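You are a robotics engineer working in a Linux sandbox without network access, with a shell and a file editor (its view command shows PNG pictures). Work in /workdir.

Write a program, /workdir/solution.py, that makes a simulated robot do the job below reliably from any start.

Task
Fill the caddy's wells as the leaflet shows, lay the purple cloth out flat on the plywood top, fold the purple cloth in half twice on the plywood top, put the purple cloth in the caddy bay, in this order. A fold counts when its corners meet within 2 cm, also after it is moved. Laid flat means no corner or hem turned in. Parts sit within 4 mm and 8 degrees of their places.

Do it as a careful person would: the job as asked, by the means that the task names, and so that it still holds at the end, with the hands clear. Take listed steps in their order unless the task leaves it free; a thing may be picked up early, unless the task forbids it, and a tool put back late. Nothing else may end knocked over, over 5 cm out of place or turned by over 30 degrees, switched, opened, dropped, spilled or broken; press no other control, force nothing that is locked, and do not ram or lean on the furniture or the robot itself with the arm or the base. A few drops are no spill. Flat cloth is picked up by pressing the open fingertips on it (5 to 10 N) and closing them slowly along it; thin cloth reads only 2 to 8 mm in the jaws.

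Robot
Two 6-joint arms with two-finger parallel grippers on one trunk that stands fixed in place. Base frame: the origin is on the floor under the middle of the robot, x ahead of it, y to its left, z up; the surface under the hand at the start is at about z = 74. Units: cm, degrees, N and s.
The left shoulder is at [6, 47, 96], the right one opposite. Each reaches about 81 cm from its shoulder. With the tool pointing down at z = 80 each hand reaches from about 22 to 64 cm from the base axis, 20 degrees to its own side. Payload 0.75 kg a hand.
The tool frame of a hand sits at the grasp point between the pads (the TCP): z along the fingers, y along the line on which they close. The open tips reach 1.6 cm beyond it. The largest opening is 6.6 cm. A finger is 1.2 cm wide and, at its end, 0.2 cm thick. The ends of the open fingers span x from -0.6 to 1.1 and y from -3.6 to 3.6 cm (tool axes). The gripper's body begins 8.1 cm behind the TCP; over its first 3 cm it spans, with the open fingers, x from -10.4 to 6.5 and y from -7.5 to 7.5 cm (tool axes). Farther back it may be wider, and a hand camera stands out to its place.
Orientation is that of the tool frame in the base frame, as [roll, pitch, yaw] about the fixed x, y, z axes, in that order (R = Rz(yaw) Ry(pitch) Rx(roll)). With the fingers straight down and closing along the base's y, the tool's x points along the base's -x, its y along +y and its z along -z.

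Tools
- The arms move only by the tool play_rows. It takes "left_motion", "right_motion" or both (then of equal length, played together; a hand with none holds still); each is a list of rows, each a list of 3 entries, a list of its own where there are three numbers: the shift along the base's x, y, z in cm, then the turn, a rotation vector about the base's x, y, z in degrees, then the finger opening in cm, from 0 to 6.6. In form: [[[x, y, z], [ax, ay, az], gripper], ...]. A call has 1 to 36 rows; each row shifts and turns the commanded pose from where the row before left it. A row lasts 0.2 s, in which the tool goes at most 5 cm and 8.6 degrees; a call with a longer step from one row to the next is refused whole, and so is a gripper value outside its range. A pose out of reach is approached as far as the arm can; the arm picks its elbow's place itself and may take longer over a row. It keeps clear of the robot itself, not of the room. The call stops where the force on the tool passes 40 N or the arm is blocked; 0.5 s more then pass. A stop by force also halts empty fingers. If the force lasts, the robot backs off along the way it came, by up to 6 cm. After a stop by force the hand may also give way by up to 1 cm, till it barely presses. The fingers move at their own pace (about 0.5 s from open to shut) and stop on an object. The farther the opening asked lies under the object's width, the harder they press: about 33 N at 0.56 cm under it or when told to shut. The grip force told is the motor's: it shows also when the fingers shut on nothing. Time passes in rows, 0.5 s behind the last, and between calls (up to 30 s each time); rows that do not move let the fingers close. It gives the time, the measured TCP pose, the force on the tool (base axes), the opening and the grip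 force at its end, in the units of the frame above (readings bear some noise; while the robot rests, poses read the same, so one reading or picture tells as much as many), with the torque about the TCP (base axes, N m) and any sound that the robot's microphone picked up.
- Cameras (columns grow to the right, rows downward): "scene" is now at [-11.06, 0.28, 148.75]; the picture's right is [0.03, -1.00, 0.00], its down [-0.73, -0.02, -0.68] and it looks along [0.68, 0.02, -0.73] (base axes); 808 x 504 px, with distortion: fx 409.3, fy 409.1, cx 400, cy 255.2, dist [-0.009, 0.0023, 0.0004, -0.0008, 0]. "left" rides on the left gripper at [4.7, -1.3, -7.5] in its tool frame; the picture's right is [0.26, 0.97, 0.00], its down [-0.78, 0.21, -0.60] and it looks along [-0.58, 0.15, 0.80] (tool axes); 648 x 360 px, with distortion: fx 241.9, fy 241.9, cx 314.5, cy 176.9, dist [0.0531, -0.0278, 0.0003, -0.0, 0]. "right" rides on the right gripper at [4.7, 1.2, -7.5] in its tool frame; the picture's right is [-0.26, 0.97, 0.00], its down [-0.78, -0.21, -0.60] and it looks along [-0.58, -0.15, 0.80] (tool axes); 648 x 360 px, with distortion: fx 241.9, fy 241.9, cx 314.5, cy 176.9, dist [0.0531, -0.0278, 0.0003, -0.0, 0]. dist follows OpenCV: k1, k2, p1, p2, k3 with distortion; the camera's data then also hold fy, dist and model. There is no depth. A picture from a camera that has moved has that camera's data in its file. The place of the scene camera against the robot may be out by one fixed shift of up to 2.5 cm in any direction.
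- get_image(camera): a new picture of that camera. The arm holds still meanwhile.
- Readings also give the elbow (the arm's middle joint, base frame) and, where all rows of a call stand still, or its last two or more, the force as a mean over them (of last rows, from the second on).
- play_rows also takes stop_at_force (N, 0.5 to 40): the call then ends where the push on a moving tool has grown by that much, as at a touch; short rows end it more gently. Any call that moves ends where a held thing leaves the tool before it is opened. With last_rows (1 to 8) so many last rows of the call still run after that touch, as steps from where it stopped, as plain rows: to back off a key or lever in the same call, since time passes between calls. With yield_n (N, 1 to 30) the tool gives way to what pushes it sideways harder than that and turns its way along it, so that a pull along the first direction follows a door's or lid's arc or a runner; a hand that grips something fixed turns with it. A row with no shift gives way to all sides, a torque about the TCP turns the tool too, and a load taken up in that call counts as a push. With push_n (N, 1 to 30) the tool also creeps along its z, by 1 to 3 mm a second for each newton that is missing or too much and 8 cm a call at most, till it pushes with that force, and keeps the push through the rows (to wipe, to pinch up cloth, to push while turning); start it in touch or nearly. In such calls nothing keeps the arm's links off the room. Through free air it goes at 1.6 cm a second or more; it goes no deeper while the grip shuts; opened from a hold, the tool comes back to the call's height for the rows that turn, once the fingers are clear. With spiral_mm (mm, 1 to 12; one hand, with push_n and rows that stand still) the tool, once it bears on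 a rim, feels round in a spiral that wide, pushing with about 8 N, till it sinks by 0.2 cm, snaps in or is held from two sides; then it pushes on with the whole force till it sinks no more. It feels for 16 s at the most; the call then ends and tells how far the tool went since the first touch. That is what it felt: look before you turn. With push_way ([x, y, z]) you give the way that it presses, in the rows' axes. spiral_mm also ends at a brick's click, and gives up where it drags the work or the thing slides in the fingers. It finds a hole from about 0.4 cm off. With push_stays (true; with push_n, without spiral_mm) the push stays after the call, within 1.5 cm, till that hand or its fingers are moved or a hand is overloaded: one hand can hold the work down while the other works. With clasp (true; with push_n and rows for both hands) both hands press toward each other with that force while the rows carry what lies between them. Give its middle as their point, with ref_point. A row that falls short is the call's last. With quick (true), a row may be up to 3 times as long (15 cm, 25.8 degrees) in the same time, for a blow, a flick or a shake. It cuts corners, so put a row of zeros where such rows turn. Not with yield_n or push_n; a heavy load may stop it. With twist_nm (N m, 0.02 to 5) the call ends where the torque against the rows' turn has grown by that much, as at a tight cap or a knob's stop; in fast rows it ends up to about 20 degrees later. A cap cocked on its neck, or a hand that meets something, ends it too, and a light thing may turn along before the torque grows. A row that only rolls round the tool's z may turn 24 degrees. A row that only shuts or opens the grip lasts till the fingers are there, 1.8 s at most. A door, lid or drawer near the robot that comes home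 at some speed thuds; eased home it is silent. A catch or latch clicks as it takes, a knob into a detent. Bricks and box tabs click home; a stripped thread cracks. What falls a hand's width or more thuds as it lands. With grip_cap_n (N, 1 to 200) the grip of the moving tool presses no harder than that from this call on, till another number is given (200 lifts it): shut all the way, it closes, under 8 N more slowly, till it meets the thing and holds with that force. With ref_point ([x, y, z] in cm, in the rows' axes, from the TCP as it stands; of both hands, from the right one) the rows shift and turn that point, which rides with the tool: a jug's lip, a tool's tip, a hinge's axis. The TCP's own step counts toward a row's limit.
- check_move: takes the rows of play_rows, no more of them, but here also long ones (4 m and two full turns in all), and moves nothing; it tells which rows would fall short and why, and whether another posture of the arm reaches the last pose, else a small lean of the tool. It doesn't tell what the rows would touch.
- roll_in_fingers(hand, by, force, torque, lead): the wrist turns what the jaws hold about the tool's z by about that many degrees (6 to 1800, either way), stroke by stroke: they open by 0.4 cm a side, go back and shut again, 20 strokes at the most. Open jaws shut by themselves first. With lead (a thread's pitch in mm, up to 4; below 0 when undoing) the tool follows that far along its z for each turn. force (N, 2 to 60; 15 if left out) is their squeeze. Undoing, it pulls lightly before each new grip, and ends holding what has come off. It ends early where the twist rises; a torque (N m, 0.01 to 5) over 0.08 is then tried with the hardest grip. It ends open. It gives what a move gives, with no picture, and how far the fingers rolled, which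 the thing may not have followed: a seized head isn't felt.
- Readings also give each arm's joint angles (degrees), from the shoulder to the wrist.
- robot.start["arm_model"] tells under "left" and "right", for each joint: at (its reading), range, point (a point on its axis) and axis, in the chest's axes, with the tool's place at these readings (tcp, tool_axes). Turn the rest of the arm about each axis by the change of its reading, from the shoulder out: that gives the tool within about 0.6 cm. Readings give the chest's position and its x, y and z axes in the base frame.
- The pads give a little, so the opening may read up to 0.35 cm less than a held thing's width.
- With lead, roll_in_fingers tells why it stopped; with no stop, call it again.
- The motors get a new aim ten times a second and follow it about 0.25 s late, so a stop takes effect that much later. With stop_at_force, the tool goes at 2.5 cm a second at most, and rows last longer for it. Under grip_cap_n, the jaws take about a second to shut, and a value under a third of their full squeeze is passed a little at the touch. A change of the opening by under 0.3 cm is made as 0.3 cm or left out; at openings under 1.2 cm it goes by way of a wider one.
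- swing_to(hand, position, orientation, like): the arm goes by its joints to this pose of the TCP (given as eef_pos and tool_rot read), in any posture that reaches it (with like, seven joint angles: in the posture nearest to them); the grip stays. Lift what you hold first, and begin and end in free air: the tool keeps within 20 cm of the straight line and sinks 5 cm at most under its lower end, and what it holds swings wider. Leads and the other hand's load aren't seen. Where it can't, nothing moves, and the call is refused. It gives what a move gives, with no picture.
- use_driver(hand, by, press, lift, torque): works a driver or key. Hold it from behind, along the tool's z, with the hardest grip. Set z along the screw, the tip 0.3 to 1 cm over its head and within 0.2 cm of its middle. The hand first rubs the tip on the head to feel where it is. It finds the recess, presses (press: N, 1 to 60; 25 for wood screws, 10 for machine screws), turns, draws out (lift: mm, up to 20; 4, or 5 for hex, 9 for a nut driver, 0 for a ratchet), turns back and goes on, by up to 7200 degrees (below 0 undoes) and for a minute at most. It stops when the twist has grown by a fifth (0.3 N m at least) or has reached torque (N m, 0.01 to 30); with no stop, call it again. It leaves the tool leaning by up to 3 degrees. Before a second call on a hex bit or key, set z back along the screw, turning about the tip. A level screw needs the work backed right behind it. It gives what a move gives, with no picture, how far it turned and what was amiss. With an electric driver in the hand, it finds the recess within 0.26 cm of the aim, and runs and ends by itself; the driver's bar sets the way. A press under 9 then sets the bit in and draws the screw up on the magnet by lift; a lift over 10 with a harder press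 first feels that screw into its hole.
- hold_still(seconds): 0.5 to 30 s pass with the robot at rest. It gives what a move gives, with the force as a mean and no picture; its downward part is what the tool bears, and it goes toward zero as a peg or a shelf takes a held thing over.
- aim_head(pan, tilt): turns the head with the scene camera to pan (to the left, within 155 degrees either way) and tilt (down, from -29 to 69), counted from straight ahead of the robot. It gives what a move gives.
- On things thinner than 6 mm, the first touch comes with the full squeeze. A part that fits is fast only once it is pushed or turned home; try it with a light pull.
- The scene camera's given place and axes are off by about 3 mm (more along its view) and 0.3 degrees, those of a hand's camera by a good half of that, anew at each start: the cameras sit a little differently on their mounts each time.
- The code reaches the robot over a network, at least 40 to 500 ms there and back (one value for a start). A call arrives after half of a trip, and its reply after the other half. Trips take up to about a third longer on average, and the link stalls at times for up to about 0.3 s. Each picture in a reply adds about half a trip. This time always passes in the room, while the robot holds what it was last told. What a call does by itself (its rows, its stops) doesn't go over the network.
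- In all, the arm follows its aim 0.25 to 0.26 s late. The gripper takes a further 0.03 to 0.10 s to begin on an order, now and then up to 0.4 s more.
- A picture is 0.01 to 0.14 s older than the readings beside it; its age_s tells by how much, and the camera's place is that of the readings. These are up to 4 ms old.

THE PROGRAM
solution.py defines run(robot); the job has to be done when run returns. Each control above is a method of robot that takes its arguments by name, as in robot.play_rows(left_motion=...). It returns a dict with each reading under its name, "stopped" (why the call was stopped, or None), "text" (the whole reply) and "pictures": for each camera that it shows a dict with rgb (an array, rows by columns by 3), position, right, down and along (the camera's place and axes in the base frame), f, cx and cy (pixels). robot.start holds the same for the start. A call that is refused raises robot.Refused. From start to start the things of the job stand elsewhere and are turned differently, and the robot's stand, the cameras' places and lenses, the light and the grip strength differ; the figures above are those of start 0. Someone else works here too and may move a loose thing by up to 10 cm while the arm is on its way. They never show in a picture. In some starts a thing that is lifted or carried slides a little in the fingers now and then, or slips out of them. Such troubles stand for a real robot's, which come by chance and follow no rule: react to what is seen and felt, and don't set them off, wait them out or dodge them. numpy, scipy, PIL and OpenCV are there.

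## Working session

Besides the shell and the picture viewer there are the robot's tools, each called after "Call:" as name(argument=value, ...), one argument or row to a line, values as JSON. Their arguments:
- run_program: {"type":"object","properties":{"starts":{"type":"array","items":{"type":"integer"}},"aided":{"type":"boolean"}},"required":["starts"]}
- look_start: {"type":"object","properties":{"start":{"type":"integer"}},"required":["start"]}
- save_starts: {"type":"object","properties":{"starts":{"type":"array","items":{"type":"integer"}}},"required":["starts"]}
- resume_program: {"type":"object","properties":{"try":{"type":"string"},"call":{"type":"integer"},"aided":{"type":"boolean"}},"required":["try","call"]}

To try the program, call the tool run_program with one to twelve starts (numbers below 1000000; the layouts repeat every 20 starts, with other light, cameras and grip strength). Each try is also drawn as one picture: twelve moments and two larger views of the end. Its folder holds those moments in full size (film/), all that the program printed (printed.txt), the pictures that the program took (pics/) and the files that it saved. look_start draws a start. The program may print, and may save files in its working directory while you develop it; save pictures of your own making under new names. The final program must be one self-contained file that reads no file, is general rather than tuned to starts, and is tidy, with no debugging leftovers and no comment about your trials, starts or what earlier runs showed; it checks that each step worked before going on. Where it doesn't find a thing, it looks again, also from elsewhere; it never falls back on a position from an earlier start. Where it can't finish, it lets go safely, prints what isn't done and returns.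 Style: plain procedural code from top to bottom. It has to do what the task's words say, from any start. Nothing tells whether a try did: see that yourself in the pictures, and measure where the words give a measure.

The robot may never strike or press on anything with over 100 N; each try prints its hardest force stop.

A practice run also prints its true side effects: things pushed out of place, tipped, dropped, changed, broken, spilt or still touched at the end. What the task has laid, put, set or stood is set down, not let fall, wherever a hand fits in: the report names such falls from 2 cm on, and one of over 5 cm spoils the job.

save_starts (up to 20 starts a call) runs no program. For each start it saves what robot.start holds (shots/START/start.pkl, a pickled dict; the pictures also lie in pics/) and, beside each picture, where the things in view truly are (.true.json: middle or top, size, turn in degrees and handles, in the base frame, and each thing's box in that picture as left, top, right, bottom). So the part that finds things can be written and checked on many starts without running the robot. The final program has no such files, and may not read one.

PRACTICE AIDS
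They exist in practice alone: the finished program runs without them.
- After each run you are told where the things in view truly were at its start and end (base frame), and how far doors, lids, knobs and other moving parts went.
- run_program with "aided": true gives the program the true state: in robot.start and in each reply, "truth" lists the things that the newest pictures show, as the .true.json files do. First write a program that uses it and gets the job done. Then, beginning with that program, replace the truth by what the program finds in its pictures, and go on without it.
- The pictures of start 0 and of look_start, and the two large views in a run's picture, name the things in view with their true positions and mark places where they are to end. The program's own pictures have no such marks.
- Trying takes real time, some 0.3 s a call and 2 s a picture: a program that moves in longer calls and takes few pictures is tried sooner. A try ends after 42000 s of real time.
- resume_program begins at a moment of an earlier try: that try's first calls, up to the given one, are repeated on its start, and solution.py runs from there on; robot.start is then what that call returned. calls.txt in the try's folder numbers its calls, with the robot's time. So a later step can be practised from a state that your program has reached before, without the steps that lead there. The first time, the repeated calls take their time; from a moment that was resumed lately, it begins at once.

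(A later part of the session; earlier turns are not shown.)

```bash
cd /workdir; cat src/base.py src/camera.py
```

```text
import math

import cv2
import numpy as np
from scipy import ndimage
from scipy.optimize import least_squares
from scipy.spatial.transform import Rotation

# ---------------------------------------------------------------- geometry

TOOL_DOWN = np.diag([-1.0, 1.0, -1.0])
MIRROR = np.diag([1.0, -1.0, 1.0])
UP = np.array([0.0, 0.0, 1.0])


def rot_x(deg):
    c, s = math.cos(math.radians(deg)), math.sin(math.radians(deg))
    return np.array([[1, 0, 0], [0, c, -s], [0, s, c]])


def rot_y(deg):
    c, s = math.cos(math.radians(deg)), math.sin(math.radians(deg))
    return np.array([[c, 0, s], [0, 1, 0], [-s, 0, c]])


def rot_z(deg):
    c, s = math.cos(math.radians(deg)), math.sin(math.radians(deg))
    return np.array([[c, -s, 0], [s, c, 0], [0, 0, 1]])


def rot_vec(deg):
    """Rotation matrix of a rotation vector given in degrees."""
    return cv2.Rodrigues(np.radians(np.asarray(deg, float)))[0]


def vec_rot(matrix):
    """Rotation vector, in degrees, of a rotation matrix."""
    return Rotation.from_matrix(matrix).as_rotvec(degrees=True)


def tool_rot(azimuth, tilt=0.0):
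    """Tool orientation: fingers down, leaning by tilt toward azimuth, closing across it."""
    return rot_z(azimuth) @ rot_y(-tilt) @ TOOL_DOWN


def wrap(deg, period=360.0):
    return (deg + period / 2) % period - period / 2


def heading(vector):
    return math.degrees(math.atan2(vector[1], vector[0]))


def direction(deg):
    return np.array([math.cos(math.radians(deg)), math.sin(math.radians(deg))])


def unit(vector):
    vector = np.asarray(vector, float)
    return vector / max(np.linalg.norm(vector), 1e-9)


def at_height(xy, z):
    return np.array([xy[0], xy[1], z], float)


# -------------------------------------------------------------- kinematics

SHOULDER = {"left": np.array([6.0, 47.0, 96.0]), "right": np.array([6.0, -47.0, 96.0])}
UPPER_ARM, FOREARM, HAND_LENGTH, ELBOW_OFFSET = 30.594, 30.0, 20.0, 11.31
JOINT_LOW = np.array([-100.0, -70.0, 33.0, -115.0, 14.0, -168.0])
JOINT_HIGH = np.array([100.0, 66.0, 165.0, 115.0, 120.0, 168.0])
TOOL_IN_WRIST = np.array([[0.0, 0.0, 1.0], [0.0, 1.0, 0.0], [-1.0, 0.0, 0.0]])


def arm_points(hand, q):
    """Elbow, wrist, TCP and tool orientation for the six joint angles."""
    waist = rot_z(q[0])
    elbow = waist @ rot_y(q[1] + ELBOW_OFFSET)[:, 2] * UPPER_ARM
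    forearm = waist @ rot_y(q[1] + q[2] - 90)
    wrist = elbow + forearm[:, 0] * FOREARM
    rot = forearm @ rot_x(q[3]) @ rot_y(q[4]) @ rot_x(q[5]) @ TOOL_IN_WRIST
    points = np.array([elbow, wrist, wrist + rot[:, 2] * HAND_LENGTH])
    if hand == "left":
        points, rot = points @ MIRROR, MIRROR @ rot @ MIRROR
    return points + SHOULDER[hand], rot


def forward(hand, q):
    points, rot = arm_points(hand, q)
    return points[2], rot


def inverse(hand, pos, rot):
    """Joint angles of the elbow-up, wrist-bent-down posture; out of reach, the arm comes out straight."""
    wrist = pos - rot[:, 2] * HAND_LENGTH - SHOULDER[hand]
    if hand == "left":
        wrist, rot = MIRROR @ wrist, MIRROR @ rot @ MIRROR
    reach = math.sqrt(wrist @ wrist)
    waist = heading(wrist)
    rise = math.degrees(math.asin(wrist[2] / reach))
    reach = min(max(reach, 2.0), UPPER_ARM + FOREARM - 1e-6)
    at_shoulder = math.degrees(math.acos((UPPER_ARM ** 2 + reach ** 2 - FOREARM ** 2) / (2 * UPPER_ARM * reach)))
    at_wrist = math.degrees(math.acos((FOREARM ** 2 + reach ** 2 - UPPER_ARM ** 2) / (2 * FOREARM * reach)))
    shoulder = 90 - rise - at_shoulder - ELBOW_OFFSET
    dip = at_wrist - rise
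    m = (rot_z(waist) @ rot_y(dip)).T @ rot @ TOOL_IN_WRIST.T
    return np.array([waist, shoulder, dip + 90 - shoulder,
                     math.degrees(math.atan2(m[1, 0], -m[2, 0])),
                     math.degrees(math.acos(min(1.0, max(-1.0, m[0, 0])))),
                     math.degrees(math.atan2(m[0, 1], m[0, 2]))])


def reading(reply, hand):
    """TCP position and orientation as the motors read them."""
    rot = Rotation.from_euler("xyz", reply[hand + "_tool_rot"], degrees=True).as_matrix()
    return np.array(reply[hand + "_eef_pos"], float), rot


def joint_margin(q):
    """Degrees left to the nearest bound of the joints' comfortable range."""
    return float(min(np.min(q - JOINT_LOW), np.min(JOINT_HIGH - q)))


# An arm's errors: six joint zeros, shift and lean of its foot, three link lengths, shift and turn of its camera.
ERROR_SPREAD = np.array([0.9, 0.5, 0.5, 2.5, 2.5, 2.5, 1.5, 1.5, 0.5, 0.35, 0.35,
                         0.15, 0.15, 0.12, 0.1, 0.1, 0.1, 0.15, 0.15, 0.15])


def true_pose(hand, errors, q):
    """Where the tool truly is when the motors read the joint angles q."""
    (elbow, wrist, tcp), rot = arm_points(hand, q + errors[:6])
    foot = SHOULDER[hand]
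    tcp = tcp + errors[11] * (elbow - foot) / UPPER_ARM + errors[12] * (wrist - elbow) / FOREARM + errors[13] * rot[:, 2]
    lean = rot_x(errors[9]) @ rot_y(errors[10])
    return foot + lean @ (tcp - foot) + errors[6:9], lean @ rot


def joints_for(hand, errors, pos, rot):
    """The joint readings at which the tool truly has this pose."""
    lean = rot_x(errors[9]) @ rot_y(errors[10])
    rot = lean.T @ rot
    pos = SHOULDER[hand] + lean.T @ (pos - errors[6:9] - SHOULDER[hand]) - errors[13] * rot[:, 2]
    (elbow, wrist, _), _ = arm_points(hand, inverse(hand, pos, rot))
    pos = pos - errors[11] * (elbow - SHOULDER[hand]) / UPPER_ARM - errors[12] * (wrist - elbow) / FOREARM
    return inverse(hand, pos, rot) - errors[:6]


def true_camera(hand, errors, q, mount):
    """True place and axes of the hand's camera."""
    pos, rot = true_pose(hand, errors, q)
    return pos + rot @ (mount[0] + errors[14:17]), mount[1] @ (rot @ rot_vec(errors[17:20])).T


def fit_errors(hand, errors, mount, sightings):
    """The arm's errors that best explain where its camera was found to be."""
    def misses(values):
        parts = [values / ERROR_SPREAD]
        for q, pos, axes, weight in sightings:
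            cam_pos, cam_axes = true_camera(hand, values, q, mount)
            turn = np.degrees(cv2.Rodrigues(cam_axes.T @ axes)[0].ravel())
            parts.append(weight @ np.r_[cam_pos - pos, turn])
        return np.concatenate(parts)

    for _ in range(3):
        now = misses(errors)
        slopes = np.stack([(misses(errors + 1e-4 * e) - now) / 1e-4 for e in np.eye(len(errors))], 1)
        errors = errors - np.linalg.lstsq(slopes, now, rcond=None)[0]
    return errors, np.linalg.norm(misses(errors)[len(errors):].reshape(-1, 6), axis=1)


# ----------------------------------------------------------------- cameras

def camera_of(picture):
    """The picture with its camera's place and axes as arrays."""
    axes = np.array([picture["right"], picture["down"], picture["along"]], float)
    u, _, vt = np.linalg.svd(axes)
    return {"rgb": picture["rgb"], "pos": np.array(picture["position"], float), "axes": u @ vt,
            "f": np.array([picture["f"], picture.get("fy", picture["f"])], float),
            "centre": np.array([picture["cx"], picture["cy"]], float),
            "dist": np.array(picture.get("dist", np.zeros(5)), float)}


def distort(cam, x, y):
    k1, k2, p1, p2, k3 = cam["dist"]
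    r2 = np.minimum(x * x + y * y, 2.6)
    gain = 1 + r2 * (k1 + r2 * (k2 + r2 * k3))
    return (x * gain + 2 * p1 * x * y + p2 * (r2 + 2 * x * x),
            y * gain + p1 * (r2 + 2 * y * y) + 2 * p2 * x * y)


def project(cam, points):
    local = (np.asarray(points, float) - cam["pos"]) @ cam["axes"].T
    depth = np.maximum(local[..., 2], 0.3)
    return np.stack(distort(cam, local[..., 0] / depth, local[..., 1] / depth), -1) * cam["f"] + cam["centre"]


def rays(cam, pixels):
    seen = (np.asarray(pixels, float) - cam["centre"]) / cam["f"]
    x, y = seen[..., 0], seen[..., 1]
    for _ in range(8):
        dx, dy = distort(cam, x, y)
        x, y = x + seen[..., 0] - dx, y + seen[..., 1] - dy
    return np.stack([x, y, np.ones_like(x)], -1) @ cam["axes"]


def on_plane(cam, pixels, z):
    """Where the pixels' rays meet the level plane at height z."""
    way = rays(cam, pixels)
    return cam["pos"] + way * ((z - cam["pos"][2]) / np.minimum(way[..., 2], -1e-3))[..., None]


def sample(image, pixels):
    pixels = np.asarray(pixels, np.float32)
    flat = pixels.reshape(-1, 2)
    padded = np.zeros((-(-len(flat) // 1024) * 1024, 2), np.float32)
    padded[:len(flat)] = flat
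    values = cv2.remap(image, padded.reshape(-1, 1024, 2), None, cv2.INTER_LINEAR, borderMode=cv2.BORDER_REPLICATE)
    return values.reshape((-1,) + image.shape[2:])[:len(flat)].reshape(pixels.shape[:-1] + image.shape[2:])


def in_picture(cam, pixels, margin=2):
    rows, cols = cam["rgb"].shape[:2]
    u, v = pixels[..., 0], pixels[..., 1]
    return (u >= margin) & (u <= cols - 1 - margin) & (v >= margin) & (v <= rows - 1 - margin)


def moved(cam, change):
    """The camera shifted (cm) and turned about its own place (degrees)."""
    return dict(cam, pos=cam["pos"] + change[:3], axes=cam["axes"] @ rot_vec(change[3:]).T)


FINGER_SHAPES = ([(0.0, -0.2, 1.75), (1.3, -0.2, 1.75), (0.0, 0.3, 1.75), (1.3, 0.3, 1.75), (2.5, 0.2, -4.0),
                  (2.5, 2.2, -4.0), (-0.5, -0.1, -4.0), (-0.5, 2.2, -4.0)],
                 [(2.5, 0.2, -3.9), (2.5, 2.6, -3.9), (-0.5, -0.1, -3.9), (-0.5, 2.6, -3.9), (3.1, 0.2, -4.9),
                  (3.1, 2.8, -4.9), (2.9, 0.2, -6.3), (2.9, 2.8, -6.3), (-1.5, -0.1, -7.5), (-1.5, 2.8, -7.5)])


def blot(mask, cam, corners, grow=0):
    """Mark in mask what the convex body with these corners covers."""
    corners = np.asarray(corners, float)
    depth = (corners - cam["pos"]) @ cam["axes"][2]
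    if depth.max() < 0.3:
        return
    hull = cv2.convexHull(np.clip(project(cam, corners), -3000, 3000).round().astype(np.int32))
    cv2.fillConvexPoly(mask, hull, 1)
    if grow:
        cv2.polylines(mask, [hull], True, 1, 2 * grow)


def finger_mask(cam, pos, rot, opening):
    mask = np.zeros(cam["rgb"].shape[:2], np.uint8)
    for side in (-1, 1):
        for shape in FINGER_SHAPES:
            corners = (np.array(shape) + [0, opening / 2, 0]) * [1, side, 1]
            blot(mask, cam, pos + corners @ rot.T, 3)
    return mask


def visible(cam, pixels):
    """Which pixels lie in the picture and are not hidden."""
    seen = in_picture(cam, pixels, 3)
    if "hidden" in cam:
        u, v = np.where(seen[..., None], pixels, 0).round().astype(int).T
        seen &= cam["hidden"][v, u].T == 0
    return seen


def edge_pixels(cam, edges):
    """Pixels of model edge points, and their normals in the picture."""
    pixels = project(cam, edges[:, :3])
    along = project(cam, edges[:, :3] + 0.02 * edges[:, 3:6]) - pixels
    normal = np.stack([along[:, 1], -along[:, 0]], 1) / np.maximum(np.linalg.norm(along, axis=1), 1e-9)[:, None]
    outward = project(cam, edges[:, :3] + 0.02 * edges[:, 6:9]) - pixels
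    return pixels, normal * np.sign(np.sum(normal * outward, 1))[:, None]


def profiles(image, pixels, normals, reach):
    """The image's values across each edge point, in half-pixel steps, averaged a little along the edge."""
    steps = np.arange(-reach - 1, reach + 1.01, 0.5)
    line = pixels[:, None] + normals[:, None] * steps[:, None]
    side = normals[:, None, ::-1] * [1, -1]
    return steps[2:-2], sum(sample(image, line + k * side) for k in (-1, 0, 1)) / 3


def best_peak(steps, strength):
    """Place and height of the strongest inner peak of each row, nearer peaks preferred."""
    inner = strength[:, 1:-1]
    peaks = np.where((inner >= strength[:, :-2]) & (inner >= strength[:, 2:]), inner, 0)
    best = np.argmax(peaks * (1 - 0.5 * (steps[1:-1] / steps[-1]) ** 2), 1)
    rows = np.arange(len(best))
    before, top, after = strength[rows, best], strength[rows, best + 1], strength[rows, best + 2]
    fine = np.clip(0.5 * (after - before) / np.maximum(2 * top - before - after, 1e-6), -0.5, 0.5)
    return steps[best + 1] + 0.5 * fine, peaks[rows, best]


def solve_edges(pixels_of, values, goal, normals, weights, information, middle, scale):
    """Robust Gauss-Newton: bring the model's pixels onto the found edges, under a Gaussian prior."""
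    for _ in range(3):
        now = pixels_of(values)
        miss = np.sum((goal - now) * normals, 1)
        slopes = np.stack([np.sum((pixels_of(values + 1e-3 * e) - now) * normals, 1) / 1e-3
                           for e in np.eye(len(values))], 1)
        trust = weights / (1 + (miss / scale) ** 2) ** 2
        gained = slopes.T @ (slopes * trust[:, None])
        values = values + np.linalg.solve(gained + information,
                                          slopes.T @ (trust * miss) + information @ (middle - values))
    return values, gained, miss
```

```bash
cd /workdir; cat src/caddy.py src/items.py
```

```text
# ------------------------------------------------- the caddy and its wells

CADDY_HALF, CADDY_HEIGHT, BAY_END, BAY_FLOOR, WALL = (16.6, 10.4), 3.0, 3.4, 0.4, 0.6
WELLS = {"tin": ((12.81, 6.42), (5.78,)), "blue": ((13.21, -0.81), (4.67,)), "green": ((13.2, -7.23), (3.97, 4.0)),
         "red": ((6.61, 6.81), (2.8, 5.22)), "teal": ((6.81, 0.79), (3.58,)), "orange": ((6.81, -3.83), (2.68,)),
         "white": ((6.81, -8.14), (4.39, 2.41))}


def line_edges(a, b, normal, step):
    count = max(2, int(np.linalg.norm(np.subtract(b, a)) / step))
    share = (np.arange(count)[:, None] + 0.5) / count
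    points = np.array(a, float) + share * np.subtract(b, a)
    return np.hstack([points, np.tile(unit(np.subtract(b, a)), (count, 1)), np.tile(normal, (count, 1))])


def rim_edges(middle, size, z, step):
    """Points round a circle or a rectangle: place, tangent and outward normal in each row."""
    if len(size) == 1:
        turn = np.linspace(0, 2 * np.pi, max(12, int(np.pi * size[0] / step)), endpoint=False)
        out = np.stack([np.cos(turn), np.sin(turn), 0 * turn], 1)
        return np.hstack([at_height(middle, z) + out * size[0] / 2, np.cross(UP, out), out])
    sides = []
    for out in np.array([[1.0, 0, 0], [0, 1, 0], [-1, 0, 0], [0, -1, 0]]):
        along = np.cross(UP, out)
        half = np.array([size[0], size[1], 0]) / 2
        mid = at_height(middle, z) + out * half
        sides.append(line_edges(mid - along * (half - 0.15), mid + along * (half - 0.15), out, step))
    return np.vstack(sides)


def caddy_edges(caddy, eye, step=0.45):
    """The caddy's edges as seen from eye, with normals that point to the brighter side."""
    turn = rot_z(caddy["yaw"])
    local_eye = turn.T @ (eye - caddy["pos"])
    parts = [rim_edges(middle, size, CADDY_HEIGHT, step) for middle, size in WELLS.values()]
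    top = rim_edges((0, 0), 2 * np.array(CADDY_HALF), CADDY_HEIGHT, 1.6 * step)
    facing = np.sum((local_eye - top[:, :3]) * top[:, 6:9], 1) > 0
    foot = top[facing] - [0, 0, CADDY_HEIGHT, 0, 0, 0, 0, 0, 0]
    brow = top[facing & (top[:, 0] > BAY_END)] * [1, 1, 1, 1, 1, 1, -1, -1, -1]
    inner = CADDY_HALF[1] - WALL - 0.3
    parts += [top[~facing], foot, brow,
              line_edges((BAY_END, -inner, CADDY_HEIGHT), (BAY_END, inner, CADDY_HEIGHT), (1, 0, 0), step)]
    edges = np.vstack(parts).reshape(-1, 3, 3) @ turn.T
    edges[:, 0] += caddy["pos"]
    firmness = np.ones(len(edges))
    start = sum(len(part) for part in parts[:-3])
    firmness[start:start + len(foot)] = 0.15
    return edges.reshape(-1, 9), firmness


def grey_of(cam):
    return cv2.GaussianBlur(cam["rgb"].astype(np.float32).mean(2), (0, 0), 0.6)


def edge_field(cam, blur):
    """Brightness gradients, flattened so that weak and strong edges count alike."""
    level = cv2.GaussianBlur(np.log(grey_of(cam) + 8), (0, 0), blur)
    field = np.dstack([cv2.Sobel(level, cv2.CV_32F, 1, 0), cv2.Sobel(level, cv2.CV_32F, 0, 1)]) * (blur / 8)
    field /= np.linalg.norm(field, axis=2, keepdims=True) + 0.05
    if "hidden" in cam:
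        field[cam["hidden"] > 0] = 0
    field[[0, -1]] = 0
    field[:, [0, -1]] = 0
    return field


def coarse_turn(cam, caddy, span):
    """The camera turned, by up to span degrees, to where the caddy's edges match best."""
    edges, _ = caddy_edges(caddy, cam["pos"], 0.9)
    _, normals = edge_pixels(cam, edges)
    field = edge_field(cam, 2.2)
    local = (edges[:, :3] - cam["pos"]) @ cam["axes"].T
    near = local[:, 2] > 0.45 * np.linalg.norm(local, axis=1)
    grid = np.arange(-span, span + 0.01, 0.75)
    turns = np.array([(a, b, c) for a in grid for b in grid for c in (-2.5, 0, 2.5)])
    turned = np.einsum("kij,nj->kni", Rotation.from_rotvec(turns, degrees=True).as_matrix(), local[near])
    pixels = project(dict(cam, pos=np.zeros(3), axes=np.eye(3)), turned)
    score = np.sum(sample(field, pixels) * normals[near], (1, 2)) * (1 - 0.1 * np.sum(turns ** 2, 1) / span ** 2)
    return dict(cam, axes=rot_vec(turns[np.argmax(score)]) @ cam["axes"])


def shifted_caddy(caddy, change):
    return {"pos": caddy["pos"] + [change[0], change[1], 0], "yaw": caddy["yaw"] + change[2]}


def caddy_point(caddy, x, y, z=0.0):
    return caddy["pos"] + rot_z(caddy["yaw"]) @ np.array([x, y, z], float)


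def fit_caddy(cam, caddy, spread, reaches=(7, 5, 3, 2, 2), start=None):
    """Lay the caddy's model on the picture by moving the camera (6 values) and the caddy (3), within spread.

    Gives the camera, the caddy, the camera's information matrix, how many edge points agree, and their share."""
    grey = grey_of(cam)
    prior = np.diag(1 / np.asarray(spread, float) ** 2)
    change = np.zeros(9)
    if start is not None:
        change[:6] = np.r_[start["pos"] - cam["pos"], vec_rot(start["axes"].T @ cam["axes"])]
    for reach in reaches:
        now, placed = moved(cam, change[:6]), shifted_caddy(caddy, change[6:])
        edges, firmness = caddy_edges(placed, now["pos"])
        pixels, normals = edge_pixels(now, edges)
        use = visible(cam, pixels) & ((edges[:, :3] - now["pos"]) @ now["axes"][2] > 3)
        if use.sum() < 20:
            return cam, caddy, np.zeros((6, 6)), 0, 0.0
        steps, values = profiles(grey, pixels[use], normals[use], reach)
        offset, height = best_peak(steps, values[:, 4:] - values[:, :-4])
        contrast = height / (values.min(1) + 10)
        weights = firmness[use] * np.clip((contrast - 0.04) / 0.15, 0, 1)
        local = (edges[use, :3] - placed["pos"]) @ rot_z(placed["yaw"])

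        def pixels_of(c):
            trial = shifted_caddy(caddy, c[6:])
            return project(moved(cam, c[:6]), trial["pos"] + local @ rot_z(trial["yaw"]).T)

        change, gained, miss = solve_edges(pixels_of, change, pixels[use] + normals[use] * offset[:, None],
                                           normals[use], weights, prior, np.zeros(9), 0.45 * reach)
    agree = (np.abs(miss) < 0.8) & (contrast > 0.06)
    return (moved(cam, change[:6]), shifted_caddy(caddy, change[6:]), gained[:6, :6],
            int(agree.sum()), float(agree.mean()))


def top_view(cam, image, x_range, y_range, z, cell):
    """The image resampled on a level plane: rows run along x, columns along y."""
    xs, ys = np.arange(*x_range, cell), np.arange(*y_range, cell)
    grid = np.stack(np.meshgrid(xs, ys, [z], indexing="ij"), -1)[:, :, 0]
    pixels = project(cam, grid).astype(np.float32)
    return cv2.remap(image, pixels, None, cv2.INTER_LINEAR, borderMode=cv2.BORDER_REPLICATE), grid, pixels


def search_caddy(cam, table_z):
    """Rough place of the caddy: a dark slab with bright sides, then its edges."""
    cell = 0.5
    grey, grid, _ = top_view(cam, grey_of(cam), (5, 100), (-70, 60), table_z + CADDY_HEIGHT, cell)
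    dark = np.clip(2.4 - 3 * grey / np.median(grey[grid[..., 0] > 25]), -1, 1).astype(np.float32)
    u, v = np.meshgrid(np.arange(-20, 20.1, cell), np.arange(-20, 20.1, cell), indexing="ij")
    best = (-np.inf,)
    for yaw in range(-40, 41, 5):
        x, y = np.tensordot(rot_z(-yaw)[:2, :2], np.stack([u, v]), 1)
        beyond = np.maximum(np.abs(x) - CADDY_HALF[0], np.abs(y) - CADDY_HALF[1])
        slab = (x > -6) * ((beyond < 0) * 0.5 - ((beyond > 0.5) & (beyond < 3)))
        score = cv2.matchTemplate(dark, slab.astype(np.float32), cv2.TM_CCORR)
        i, j = np.unravel_index(np.argmax(score), score.shape)
        best = max(best, (score[i, j], yaw, i + len(u) // 2, j + len(u) // 2))
    rough = {"pos": at_height(grid[best[2], best[3]], table_z), "yaw": float(best[1])}
    field = edge_field(cam, 1.3)
    steps = np.arange(-2.4, 2.41, 0.3)
    shifts = np.array([(a, b, 0) for a in steps for b in steps])
    best = (-np.inf,)
    for turn in np.arange(-6, 6.1, 2):
        edges, _ = caddy_edges(shifted_caddy(rough, (0, 0, turn)), cam["pos"], 0.9)
        _, normals = edge_pixels(cam, edges)
        score = np.sum(sample(field, project(cam, edges[:, :3] + shifts[:, None])) * normals, (1, 2))
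        best = max(best, (score.max(), *shifts[np.argmax(score), :2], turn))
    return shifted_caddy(rough, best[1:])


# --------------------------------------------------------------- the parts

# Each part is a stack of pieces: (diameter or two side lengths, foot, top, radius of the edges).
PARTS = {"tin": [((5.6,), 0.0, 3.75, 0.17), ((5.62,), 3.75, 4.8, 0.05)],
         "blue": [((4.48,), 0.0, 9.2, 0.2), ((4.18,), 9.2, 11.2, 0.14)],
         "green": [((3.8, 3.8), 0.0, 7.25, 0.4), ((2.1,), 7.25, 9.2, 0.08)],
         "red": [((2.6, 5.0), 0.0, 7.82, 0.38), ((2.1,), 7.82, 9.8, 0.1)],
         "teal": [((3.39,), 0.0, 8.0, 0.22), ((2.1,), 8.0, 10.0, 0.12)],
         "orange": [((2.48,), 0.0, 4.8, 0.2), ((2.1,), 4.8, 6.8, 0.08)],
         "white": [((4.2, 2.2), 0.0, 5.8, 0.33)]}


def piece_distance(piece, local):
    """Signed distance from points, in the part's own axes, to one piece of it."""
    size, foot, top, _ = piece
    rise = np.abs(local[..., 2] - (foot + top) / 2) - (top - foot) / 2
    if len(size) == 1:
        gaps = np.stack([np.hypot(local[..., 0], local[..., 1]) - size[0] / 2, rise], -1)
    else:
        gaps = np.stack([np.abs(local[..., 0]) - size[0] / 2, np.abs(local[..., 1]) - size[1] / 2, rise], -1)
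    return np.linalg.norm(np.maximum(gaps, 0), axis=-1) + np.minimum(gaps.max(-1), 0)


def piece_corners(piece):
    size, foot, top, _ = piece
    if len(size) == 1:
        ring = [direction(turn) * size[0] / 2 for turn in range(0, 360, 20)]
    else:
        ring = [(a * size[0] / 2, b * size[1] / 2) for a in (-1, 1) for b in (-1, 1)]
    return np.array([at_height(point, z) for point in ring for z in (foot, top)])


def piece_outline(piece, eye, step):
    """The outline of one piece as seen from eye, in the part's own axes, with outward normals."""
    size, foot, top, radius = piece
    core = np.array(size) - 2 * radius
    low, high = foot + radius, top - radius
    found = []
    for z, way in ((low, -1), (high, 1)):
        rim = rim_edges((0, 0), core, z, step)
        side_seen = np.sum((eye - rim[:, :3]) * rim[:, 6:9], 1) > 0
        rim[:, 8] = way
        found.append(rim[side_seen != (way * (eye[2] - z) > 0)])
    if len(size) == 1:
        spread = math.degrees(math.acos(min(1.0, core[0] / 2 / max(math.hypot(eye[0], eye[1]), 1e-6))))
        posts = [direction(heading(eye) + side * spread) * core[0] / 2 for side in (-1, 1) if spread > 0]
    else:
        posts = [np.array([a, b]) * core / 2 for a in (-1, 1) for b in (-1, 1)
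                 if (a * eye[0] > core[0] / 2) != (b * eye[1] > core[1] / 2)]
    found += [line_edges(at_height(post, low), at_height(post, high), at_height(unit(post), 0), step) for post in posts]
    edges = np.vstack(found)
    normal = np.cross(edges[:, 3:6], eye - edges[:, :3])
    normal *= (np.sign(np.sum(normal * edges[:, 6:9], 1)) / np.linalg.norm(normal, axis=1))[:, None]
    return np.hstack([edges[:, :3] + radius * normal, edges[:, 3:6], normal])


def part_outline(name, pos, rot, eye, step=0.25):
    """The visible outlines of a part's pieces, in the base frame."""
    eye = rot.T @ (eye - pos)
    pieces = PARTS[name]
    found = []
    for piece in pieces:
        edges = piece_outline(piece, eye, step)
        way = eye - edges[:, :3]
        way /= np.linalg.norm(way, axis=1, keepdims=True)
        sight = edges[:, None, :3] + way[:, None] * np.arange(0.1, 9, 0.3)[:, None]
        for other in pieces:
            if other is not piece:
                keep = piece_distance(other, sight).min(1) > -0.02
                edges, sight = edges[keep], sight[keep]
        found.append(edges)
    edges = np.vstack(found).reshape(-1, 3, 3) @ rot.T
    edges[:, 0] += pos
    return edges.reshape(-1, 9)


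def blot_part(mask, cam, name, pos, rot, grow=0):
    for piece in PARTS[name]:
        blot(mask, cam, pos + piece_corners(piece) @ rot.T, grow)


def fit_part(cam, name, pos, rot, spread, reaches=(6, 4, 2.5, 2), pivot=0.0, start=None):
    """Lay a part's outline on the picture by a shift and a turn about its axis' point at height pivot.

    Gives its pose, the number of outline points that agree and their share."""
    colours = cv2.GaussianBlur(cam["rgb"].astype(np.float32), (0, 0), 0.6)
    prior = np.diag(1 / np.asarray(spread, float) ** 2)

    def placed(c):
        turned = rot_vec(c[3:]) @ rot
        return pos + c[:3] + (rot - turned)[:, 2] * pivot, turned

    change = np.zeros(6) if start is None else np.array(start, float)
    for reach in reaches:
        now_pos, now_rot = placed(change)
        edges = part_outline(name, now_pos, now_rot, cam["pos"])
        pixels, normals = edge_pixels(cam, edges)
        use = visible(cam, pixels)
        if use.sum() < 12:
            return pos, rot, 0, 0.0
        steps, values = profiles(colours, pixels[use], normals[use], reach)
        offset, height = best_peak(steps, np.linalg.norm(values[:, 4:] - values[:, :-4], axis=2))
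        contrast = height / (np.linalg.norm(values, axis=2).mean(1) + 20)
        weights = np.clip((contrast - 0.04) / 0.15, 0, 1) * 0.5
        local = (edges[use, :3] - now_pos) @ now_rot

        def pixels_of(c):
            trial_pos, trial_rot = placed(c)
            return project(cam, trial_pos + local @ trial_rot.T)

        change, _, miss = solve_edges(pixels_of, change, pixels[use] + normals[use] * offset[:, None],
                                      normals[use], weights, prior, np.zeros(6), 0.5 * reach)
    agree = (np.abs(miss) < 1.0) & (contrast > 0.08)
    fit_part.last = (edges[use], pixels[use] + normals[use] * offset[:, None], normals[use], weights, miss)  # DEV
    return *placed(change), int(agree.sum()), float(agree.mean())
```

```bash
cd /workdir; cat src/motion.py src/calib.py src/dev.py
```

```text
# ------------------------------------------------------------------ moving

HANDS = ("left", "right")
PARK = {"left": np.array([28.0, 58.0, 106.0]), "right": np.array([28.0, -62.0, 106.0])}
FULL_OPEN, LONGEST_REACH = 6.6, 59.6
TIP = np.array([0.65, 0.0, 1.55])


def take_readings(job, reply):
    for hand in HANDS:
        pos, rot = reading(reply, hand)
        job[hand].update(read=(pos, rot), q=inverse(hand, pos, rot), opening=reply[hand + "_opening"],
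                         force=np.array(reply[hand + "_contact_force"], float))
    job["time"] = reply["t"]


def new_job(robot):
    job = {"robot": robot, "table": 74.0}
    for hand in HANDS:
        pos, rot = reading(robot.start, hand)
        cam = camera_of(robot.start["pictures"][hand])
        job[hand] = {"aim": (pos, rot), "grip": FULL_OPEN, "errors": np.zeros(len(ERROR_SPREAD)), "sightings": [],
                     "mount": (rot.T @ (cam["pos"] - pos), cam["axes"] @ rot)}
    take_readings(job, robot.start)
    return job


def tool_pose(job, hand):
    return true_pose(hand, job[hand]["errors"], job[hand]["q"])


def aimed_pose(job, hand):
    return true_pose(hand, job[hand]["errors"], inverse(hand, *job[hand]["aim"]))


def joints_at(job, hand, pos, rot):
    return joints_for(hand, job[hand]["errors"], np.asarray(pos, float), rot)


def play_together(job, motions, **options):
    """Play rows on one or both hands and keep track of the commanded poses. Gives why it stopped early, or None."""
    for first in range(0, len(next(iter(motions.values()))), 36):
        chunks = {hand: rows[first:first + 36] for hand, rows in motions.items()}
        reply = job["robot"].play_rows(**options, **{
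            hand + "_motion": [[[float(v) for v in shift], [float(v) for v in turn], float(grip)]
                               for shift, turn, grip in rows] for hand, rows in chunks.items()})
        take_readings(job, reply)
        job["text"] = reply["text"]
        stopped = reply["stopped"] or ("out of reach" if "out of reach" in reply["text"] else None)
        for hand, rows in chunks.items():
            arm = job[hand]
            pos, rot = arm["aim"]
            for shift, turn, _ in rows:
                pos, rot = pos + shift, rot_vec(turn) @ rot
            astray = np.linalg.norm(pos - arm["read"][0]) > 6.0
            arm.update(aim=arm["read"] if stopped or astray or "push_n" in options else (pos, rot), grip=rows[-1][2])
            if astray and not stopped and "push_n" not in options: note("ASTRAY", hand, pos, arm["read"][0])  # DEV
        if stopped:
            note("STOPPED", list(motions), stopped, [(tool_pose(job, h)[0].round(1), job[h]["force"]) for h in motions])
            return stopped
    return None


def play(job, hand, rows, **options):
    return play_together(job, {hand: rows}, **options)


def still_rows(grip, count):
    return [(np.zeros(3), np.zeros(3), grip)] * count


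def leg_poses(hand, start_q, goal_q, count):
    """Poses along a straight line of the TCP, the tool turning as the joints would, kept within the arm's reach."""
    start, goal = forward(hand, start_q)[0], forward(hand, goal_q)[0]
    poses = []
    for share in np.arange(1, count + 1) / count:
        rot = forward(hand, start_q + (goal_q - start_q) * share)[1]
        pos = start + (goal - start) * share
        wrist = pos - rot[:, 2] * HAND_LENGTH - SHOULDER[hand]
        poses.append((pos - unit(wrist) * max(0.0, np.linalg.norm(wrist) - LONGEST_REACH), rot))
    return poses


def leg_rows(hand, aim, goal_q, count, grip):
    poses = [aim] + leg_poses(hand, inverse(hand, *aim), goal_q, count)
    return [(b[0] - a[0], vec_rot(b[1] @ a[1].T), grip) for a, b in zip(poses, poses[1:])], poses[-1]


def move_together(job, paths, grips=None, step=4.0, turn=7.5, rest=0, **options):
    """Take one or both tools through lists of true poses, leg by leg, with at most step cm and turn degrees a row."""
    grips = {hand: job[hand]["grip"] for hand in paths} | (grips or {})
    aims = {hand: job[hand]["aim"] for hand in paths}
    motions = {hand: [] for hand in paths}
    for goals in zip(*paths.values()):
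        joints = {hand: joints_at(job, hand, *goal) for hand, goal in zip(paths, goals)}
        count = 1
        while True:
            legs = {hand: leg_rows(hand, aims[hand], joints[hand], count, grips[hand]) for hand in paths}
            excess = max(max(np.linalg.norm(shift) / step, np.linalg.norm(swing) / turn)
                         for rows, _ in legs.values() for shift, swing, _ in rows)
            if excess <= 1.0 or count > 200:
                break
            count = max(count + 1, int(count * excess))
        for hand, (rows, aim) in legs.items():
            motions[hand] += rows
            aims[hand] = aim
    return play_together(job, {hand: rows + still_rows(grips[hand], rest) for hand, rows in motions.items()}, **options)


def move(job, hand, poses, grip=None, **options):
    return move_together(job, {hand: poses}, None if grip is None else {hand: grip}, **options)


def set_grip(job, hand, grip, rows=2, **options):
    return play(job, hand, still_rows(grip, rows), **options)


def leaning(job, hand, pos, azimuth):
    """A pose at pos whose fingers point down, or lean outward as little as the arm's reach allows."""
    outward = at_height(unit(pos[:2] - SHOULDER[hand][:2]), 0)
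    best = (-np.inf, None)
    for lean in list(range(0, 80, 4)) + [-8, -16]:
        rot = rot_vec(np.cross(outward, UP) * lean) @ tool_rot(azimuth)
        margin = joint_margin(joints_at(job, hand, pos, rot))
        if margin > 1:
            return pos, rot
        best = max(best, (margin, lean, rot), key=lambda choice: choice[0])
    return pos, best[2]


def park(job, hand):
    pos, rot = aimed_pose(job, hand)
    rise = [(at_height(pos, 92.0), rot)] if pos[2] < 91 else []
    move(job, hand, rise + [(PARK[hand], tool_rot(0))], step=4.8, turn=8.0)


def hand_look(job, hand):
    """A new picture from the hand's camera, placed by what is known of the arm's errors."""
    arm = job[hand]
    cam = camera_of(job["robot"].get_image(camera=hand)["pictures"][hand])
    rot = cam["axes"].T @ arm["mount"][1]
    pos = cam["pos"] - rot @ arm["mount"][0]
    arm.update(read=(pos, rot), q=inverse(hand, pos, rot))
    cam.update(hidden=finger_mask(cam, pos, rot, arm["opening"]), q=arm["q"], hand=hand)
    return placed_camera(job, cam)


def placed_camera(job, cam):
    arm = job[cam["hand"]]
    pos, axes = true_camera(cam["hand"], arm["errors"], cam["q"], arm["mount"])
    return dict(cam, pos=pos, axes=axes)


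def scene_look(job):
    cam = camera_of(job["robot"].get_image(camera="scene")["pictures"]["scene"])
    return moved(cam, job.get("scene_error", np.zeros(6)))


def viewing_pose(job, hand, target, distance, rot):
    """The tool pose at which the hand's camera sees target clear of the fingers."""
    eye = job[hand]["mount"][0]
    return np.asarray(target, float) - rot @ (unit([-0.3, -0.08 * eye[1], 0.95]) * distance + eye), rot


# ------------------------------------------ fitting the arms to the caddy

# Views of the caddy for an arm: turn from the line shoulder-caddy, tilt of the tool, distance of the camera.
CALIBRATION_VIEWS = [(0, 12, 29), (-65, 8, 26), (-35, 32, 23), (0, 40, 31), (35, 32, 23), (65, 8, 26)]


def find_caddy(job):
    """Find the caddy in the scene picture, trying other head poses if need be."""
    for pan, tilt in ((0, 49), (-12, 45), (12, 54), (0, 40)):
        take_readings(job, job["robot"].aim_head(pan=pan, tilt=tilt))
        job["scene_error"] = np.zeros(6)
        cam = scene_look(job)
        fitted, caddy, _, count, share = fit_caddy(cam, search_caddy(cam, job["table"]),
                                                   [0.01, 0.01, 1.5, 0.3, 0.3, 0.01, 3, 3, 5], (4, 3, 2, 2))
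        note("caddy", caddy["pos"], caddy["yaw"], count, share)
        if count > 120 and share > 0.6:
            job["caddy"] = caddy
            job["scene_error"] = np.r_[fitted["pos"] - cam["pos"], vec_rot(fitted["axes"].T @ cam["axes"])]
            return fitted
    return None


def add_sighting(job, cam, settled):
    """Fit the hand's camera to the caddy it sees, and the arm's errors to all such fits."""
    arm = job[cam["hand"]]
    spread = [0.6] * 3 + [1.5] * 3 if settled else [1.8] * 3 + [4.0] * 3
    start = coarse_turn(cam, job["caddy"], 3.0 if settled else 10.5)
    fitted, _, information, count, share = fit_caddy(cam, job["caddy"], spread + [1e-3] * 3, start=start)
    if count < 150 or share < 0.65:
        note("no sighting", count, share)
        return False
    doubt = 0.3 * np.linalg.inv(information + 1e-3 * np.eye(6)) + np.diag([0.02] * 3 + [0.05] * 3) ** 2
    sightings = arm["sightings"] + [(cam["q"], fitted["pos"], fitted["axes"], np.linalg.cholesky(np.linalg.inv(doubt)).T)]
    errors, misses = fit_errors(cam["hand"], arm["errors"], arm["mount"], sightings)
    note("sighting", count, share, "shift", fitted["pos"] - cam["pos"], "misses", misses.round(1))
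    if misses.max() > 7:
        return False
    arm.update(errors=errors, sightings=sightings)
    return True


def calibration_pose(job, hand, swing, tilt, distance, height):
    """The reachable pose above height that is nearest to the wanted view of the caddy."""
    target = caddy_point(job["caddy"], 6, 0, CADDY_HEIGHT)
    toward = heading(target - SHOULDER[hand])
    best = (np.inf, None)
    for share in (1.0, 0.8, 0.6, 0.4):
        for more_tilt in (0, 7, 14, 21, 28):
            for farther in (0, 3, 6, 10, 15):
                pos, rot = viewing_pose(job, hand, target, distance + farther,
                                        tool_rot(toward + swing * share, tilt + more_tilt))
                cost = 30 * (1 - share) + 0.5 * more_tilt + farther
                if (cost < best[0] and pos[2] > height and 23 < pos[0] < target[0] + 7
                        and joint_margin(joints_at(job, hand, pos, rot)) > 3):
                    best = (cost, (pos, rot))
    return best[1]


def calibrate(job, hand, height):
    """Look at the caddy from several sides to learn where the hand truly is."""
    for view in CALIBRATION_VIEWS:
        pose = calibration_pose(job, hand, *view, height)
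        if pose is not None:
            move(job, hand, [pose], grip=FULL_OPEN, step=4.8, turn=8.0, rest=2)
            add_sighting(job, hand_look(job, hand), len(job[hand]["sightings"]) >= 3)
    return len(job[hand]["sightings"]) >= 3


# DEV-ONLY
import pickle as _pickle, time as _time
_REC = []
_T0 = _time.time()
_LOG = [None]


def note(*a):
    if _LOG[0] is None:
        _LOG[0] = open('log.txt', 'a')
    t = _REC[-1]['t'] if _REC else 0
    print('[%d %.0f %.0f]' % (len([r for r in _REC if r['name'] != 'start']), t, _time.time() - _T0),
          *[np.round(x, 2).tolist() if isinstance(x, (np.ndarray, float, np.floating)) else x for x in a], file=_LOG[0], flush=True)


class _Spy:
    def __init__(self, robot):
        self._r = robot
        self.start = robot.start
        self.Refused = robot.Refused
        self.truth = {}
        self._f = open('rec.pkl', 'wb')
        self._keep('start', {}, robot.start)

    def _keep(self, name, k, r):
        d = {a: b for a, b in r.items() if a != 'pictures'}
        d['pictures'] = {c: {a: b for a, b in p.items() if a != 'rgb'} for c, p in (r.get('pictures') or {}).items()}
        rec = dict(name=name, args=k, reply=d, t=r.get('t', _REC[-1]['t'] if _REC else 0), real=_time.time() - _T0)
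        for t in r.get('truth') or []:
            self.truth[t['name']] = t
        _REC.append(rec)
        _pickle.dump(rec, self._f)
        self._f.flush()

    def __getattr__(self, name):
        fn = getattr(self._r, name)

        def call(**k):
            r = fn(**k)
            self._keep(name, k, r)
            return r
        return call
```

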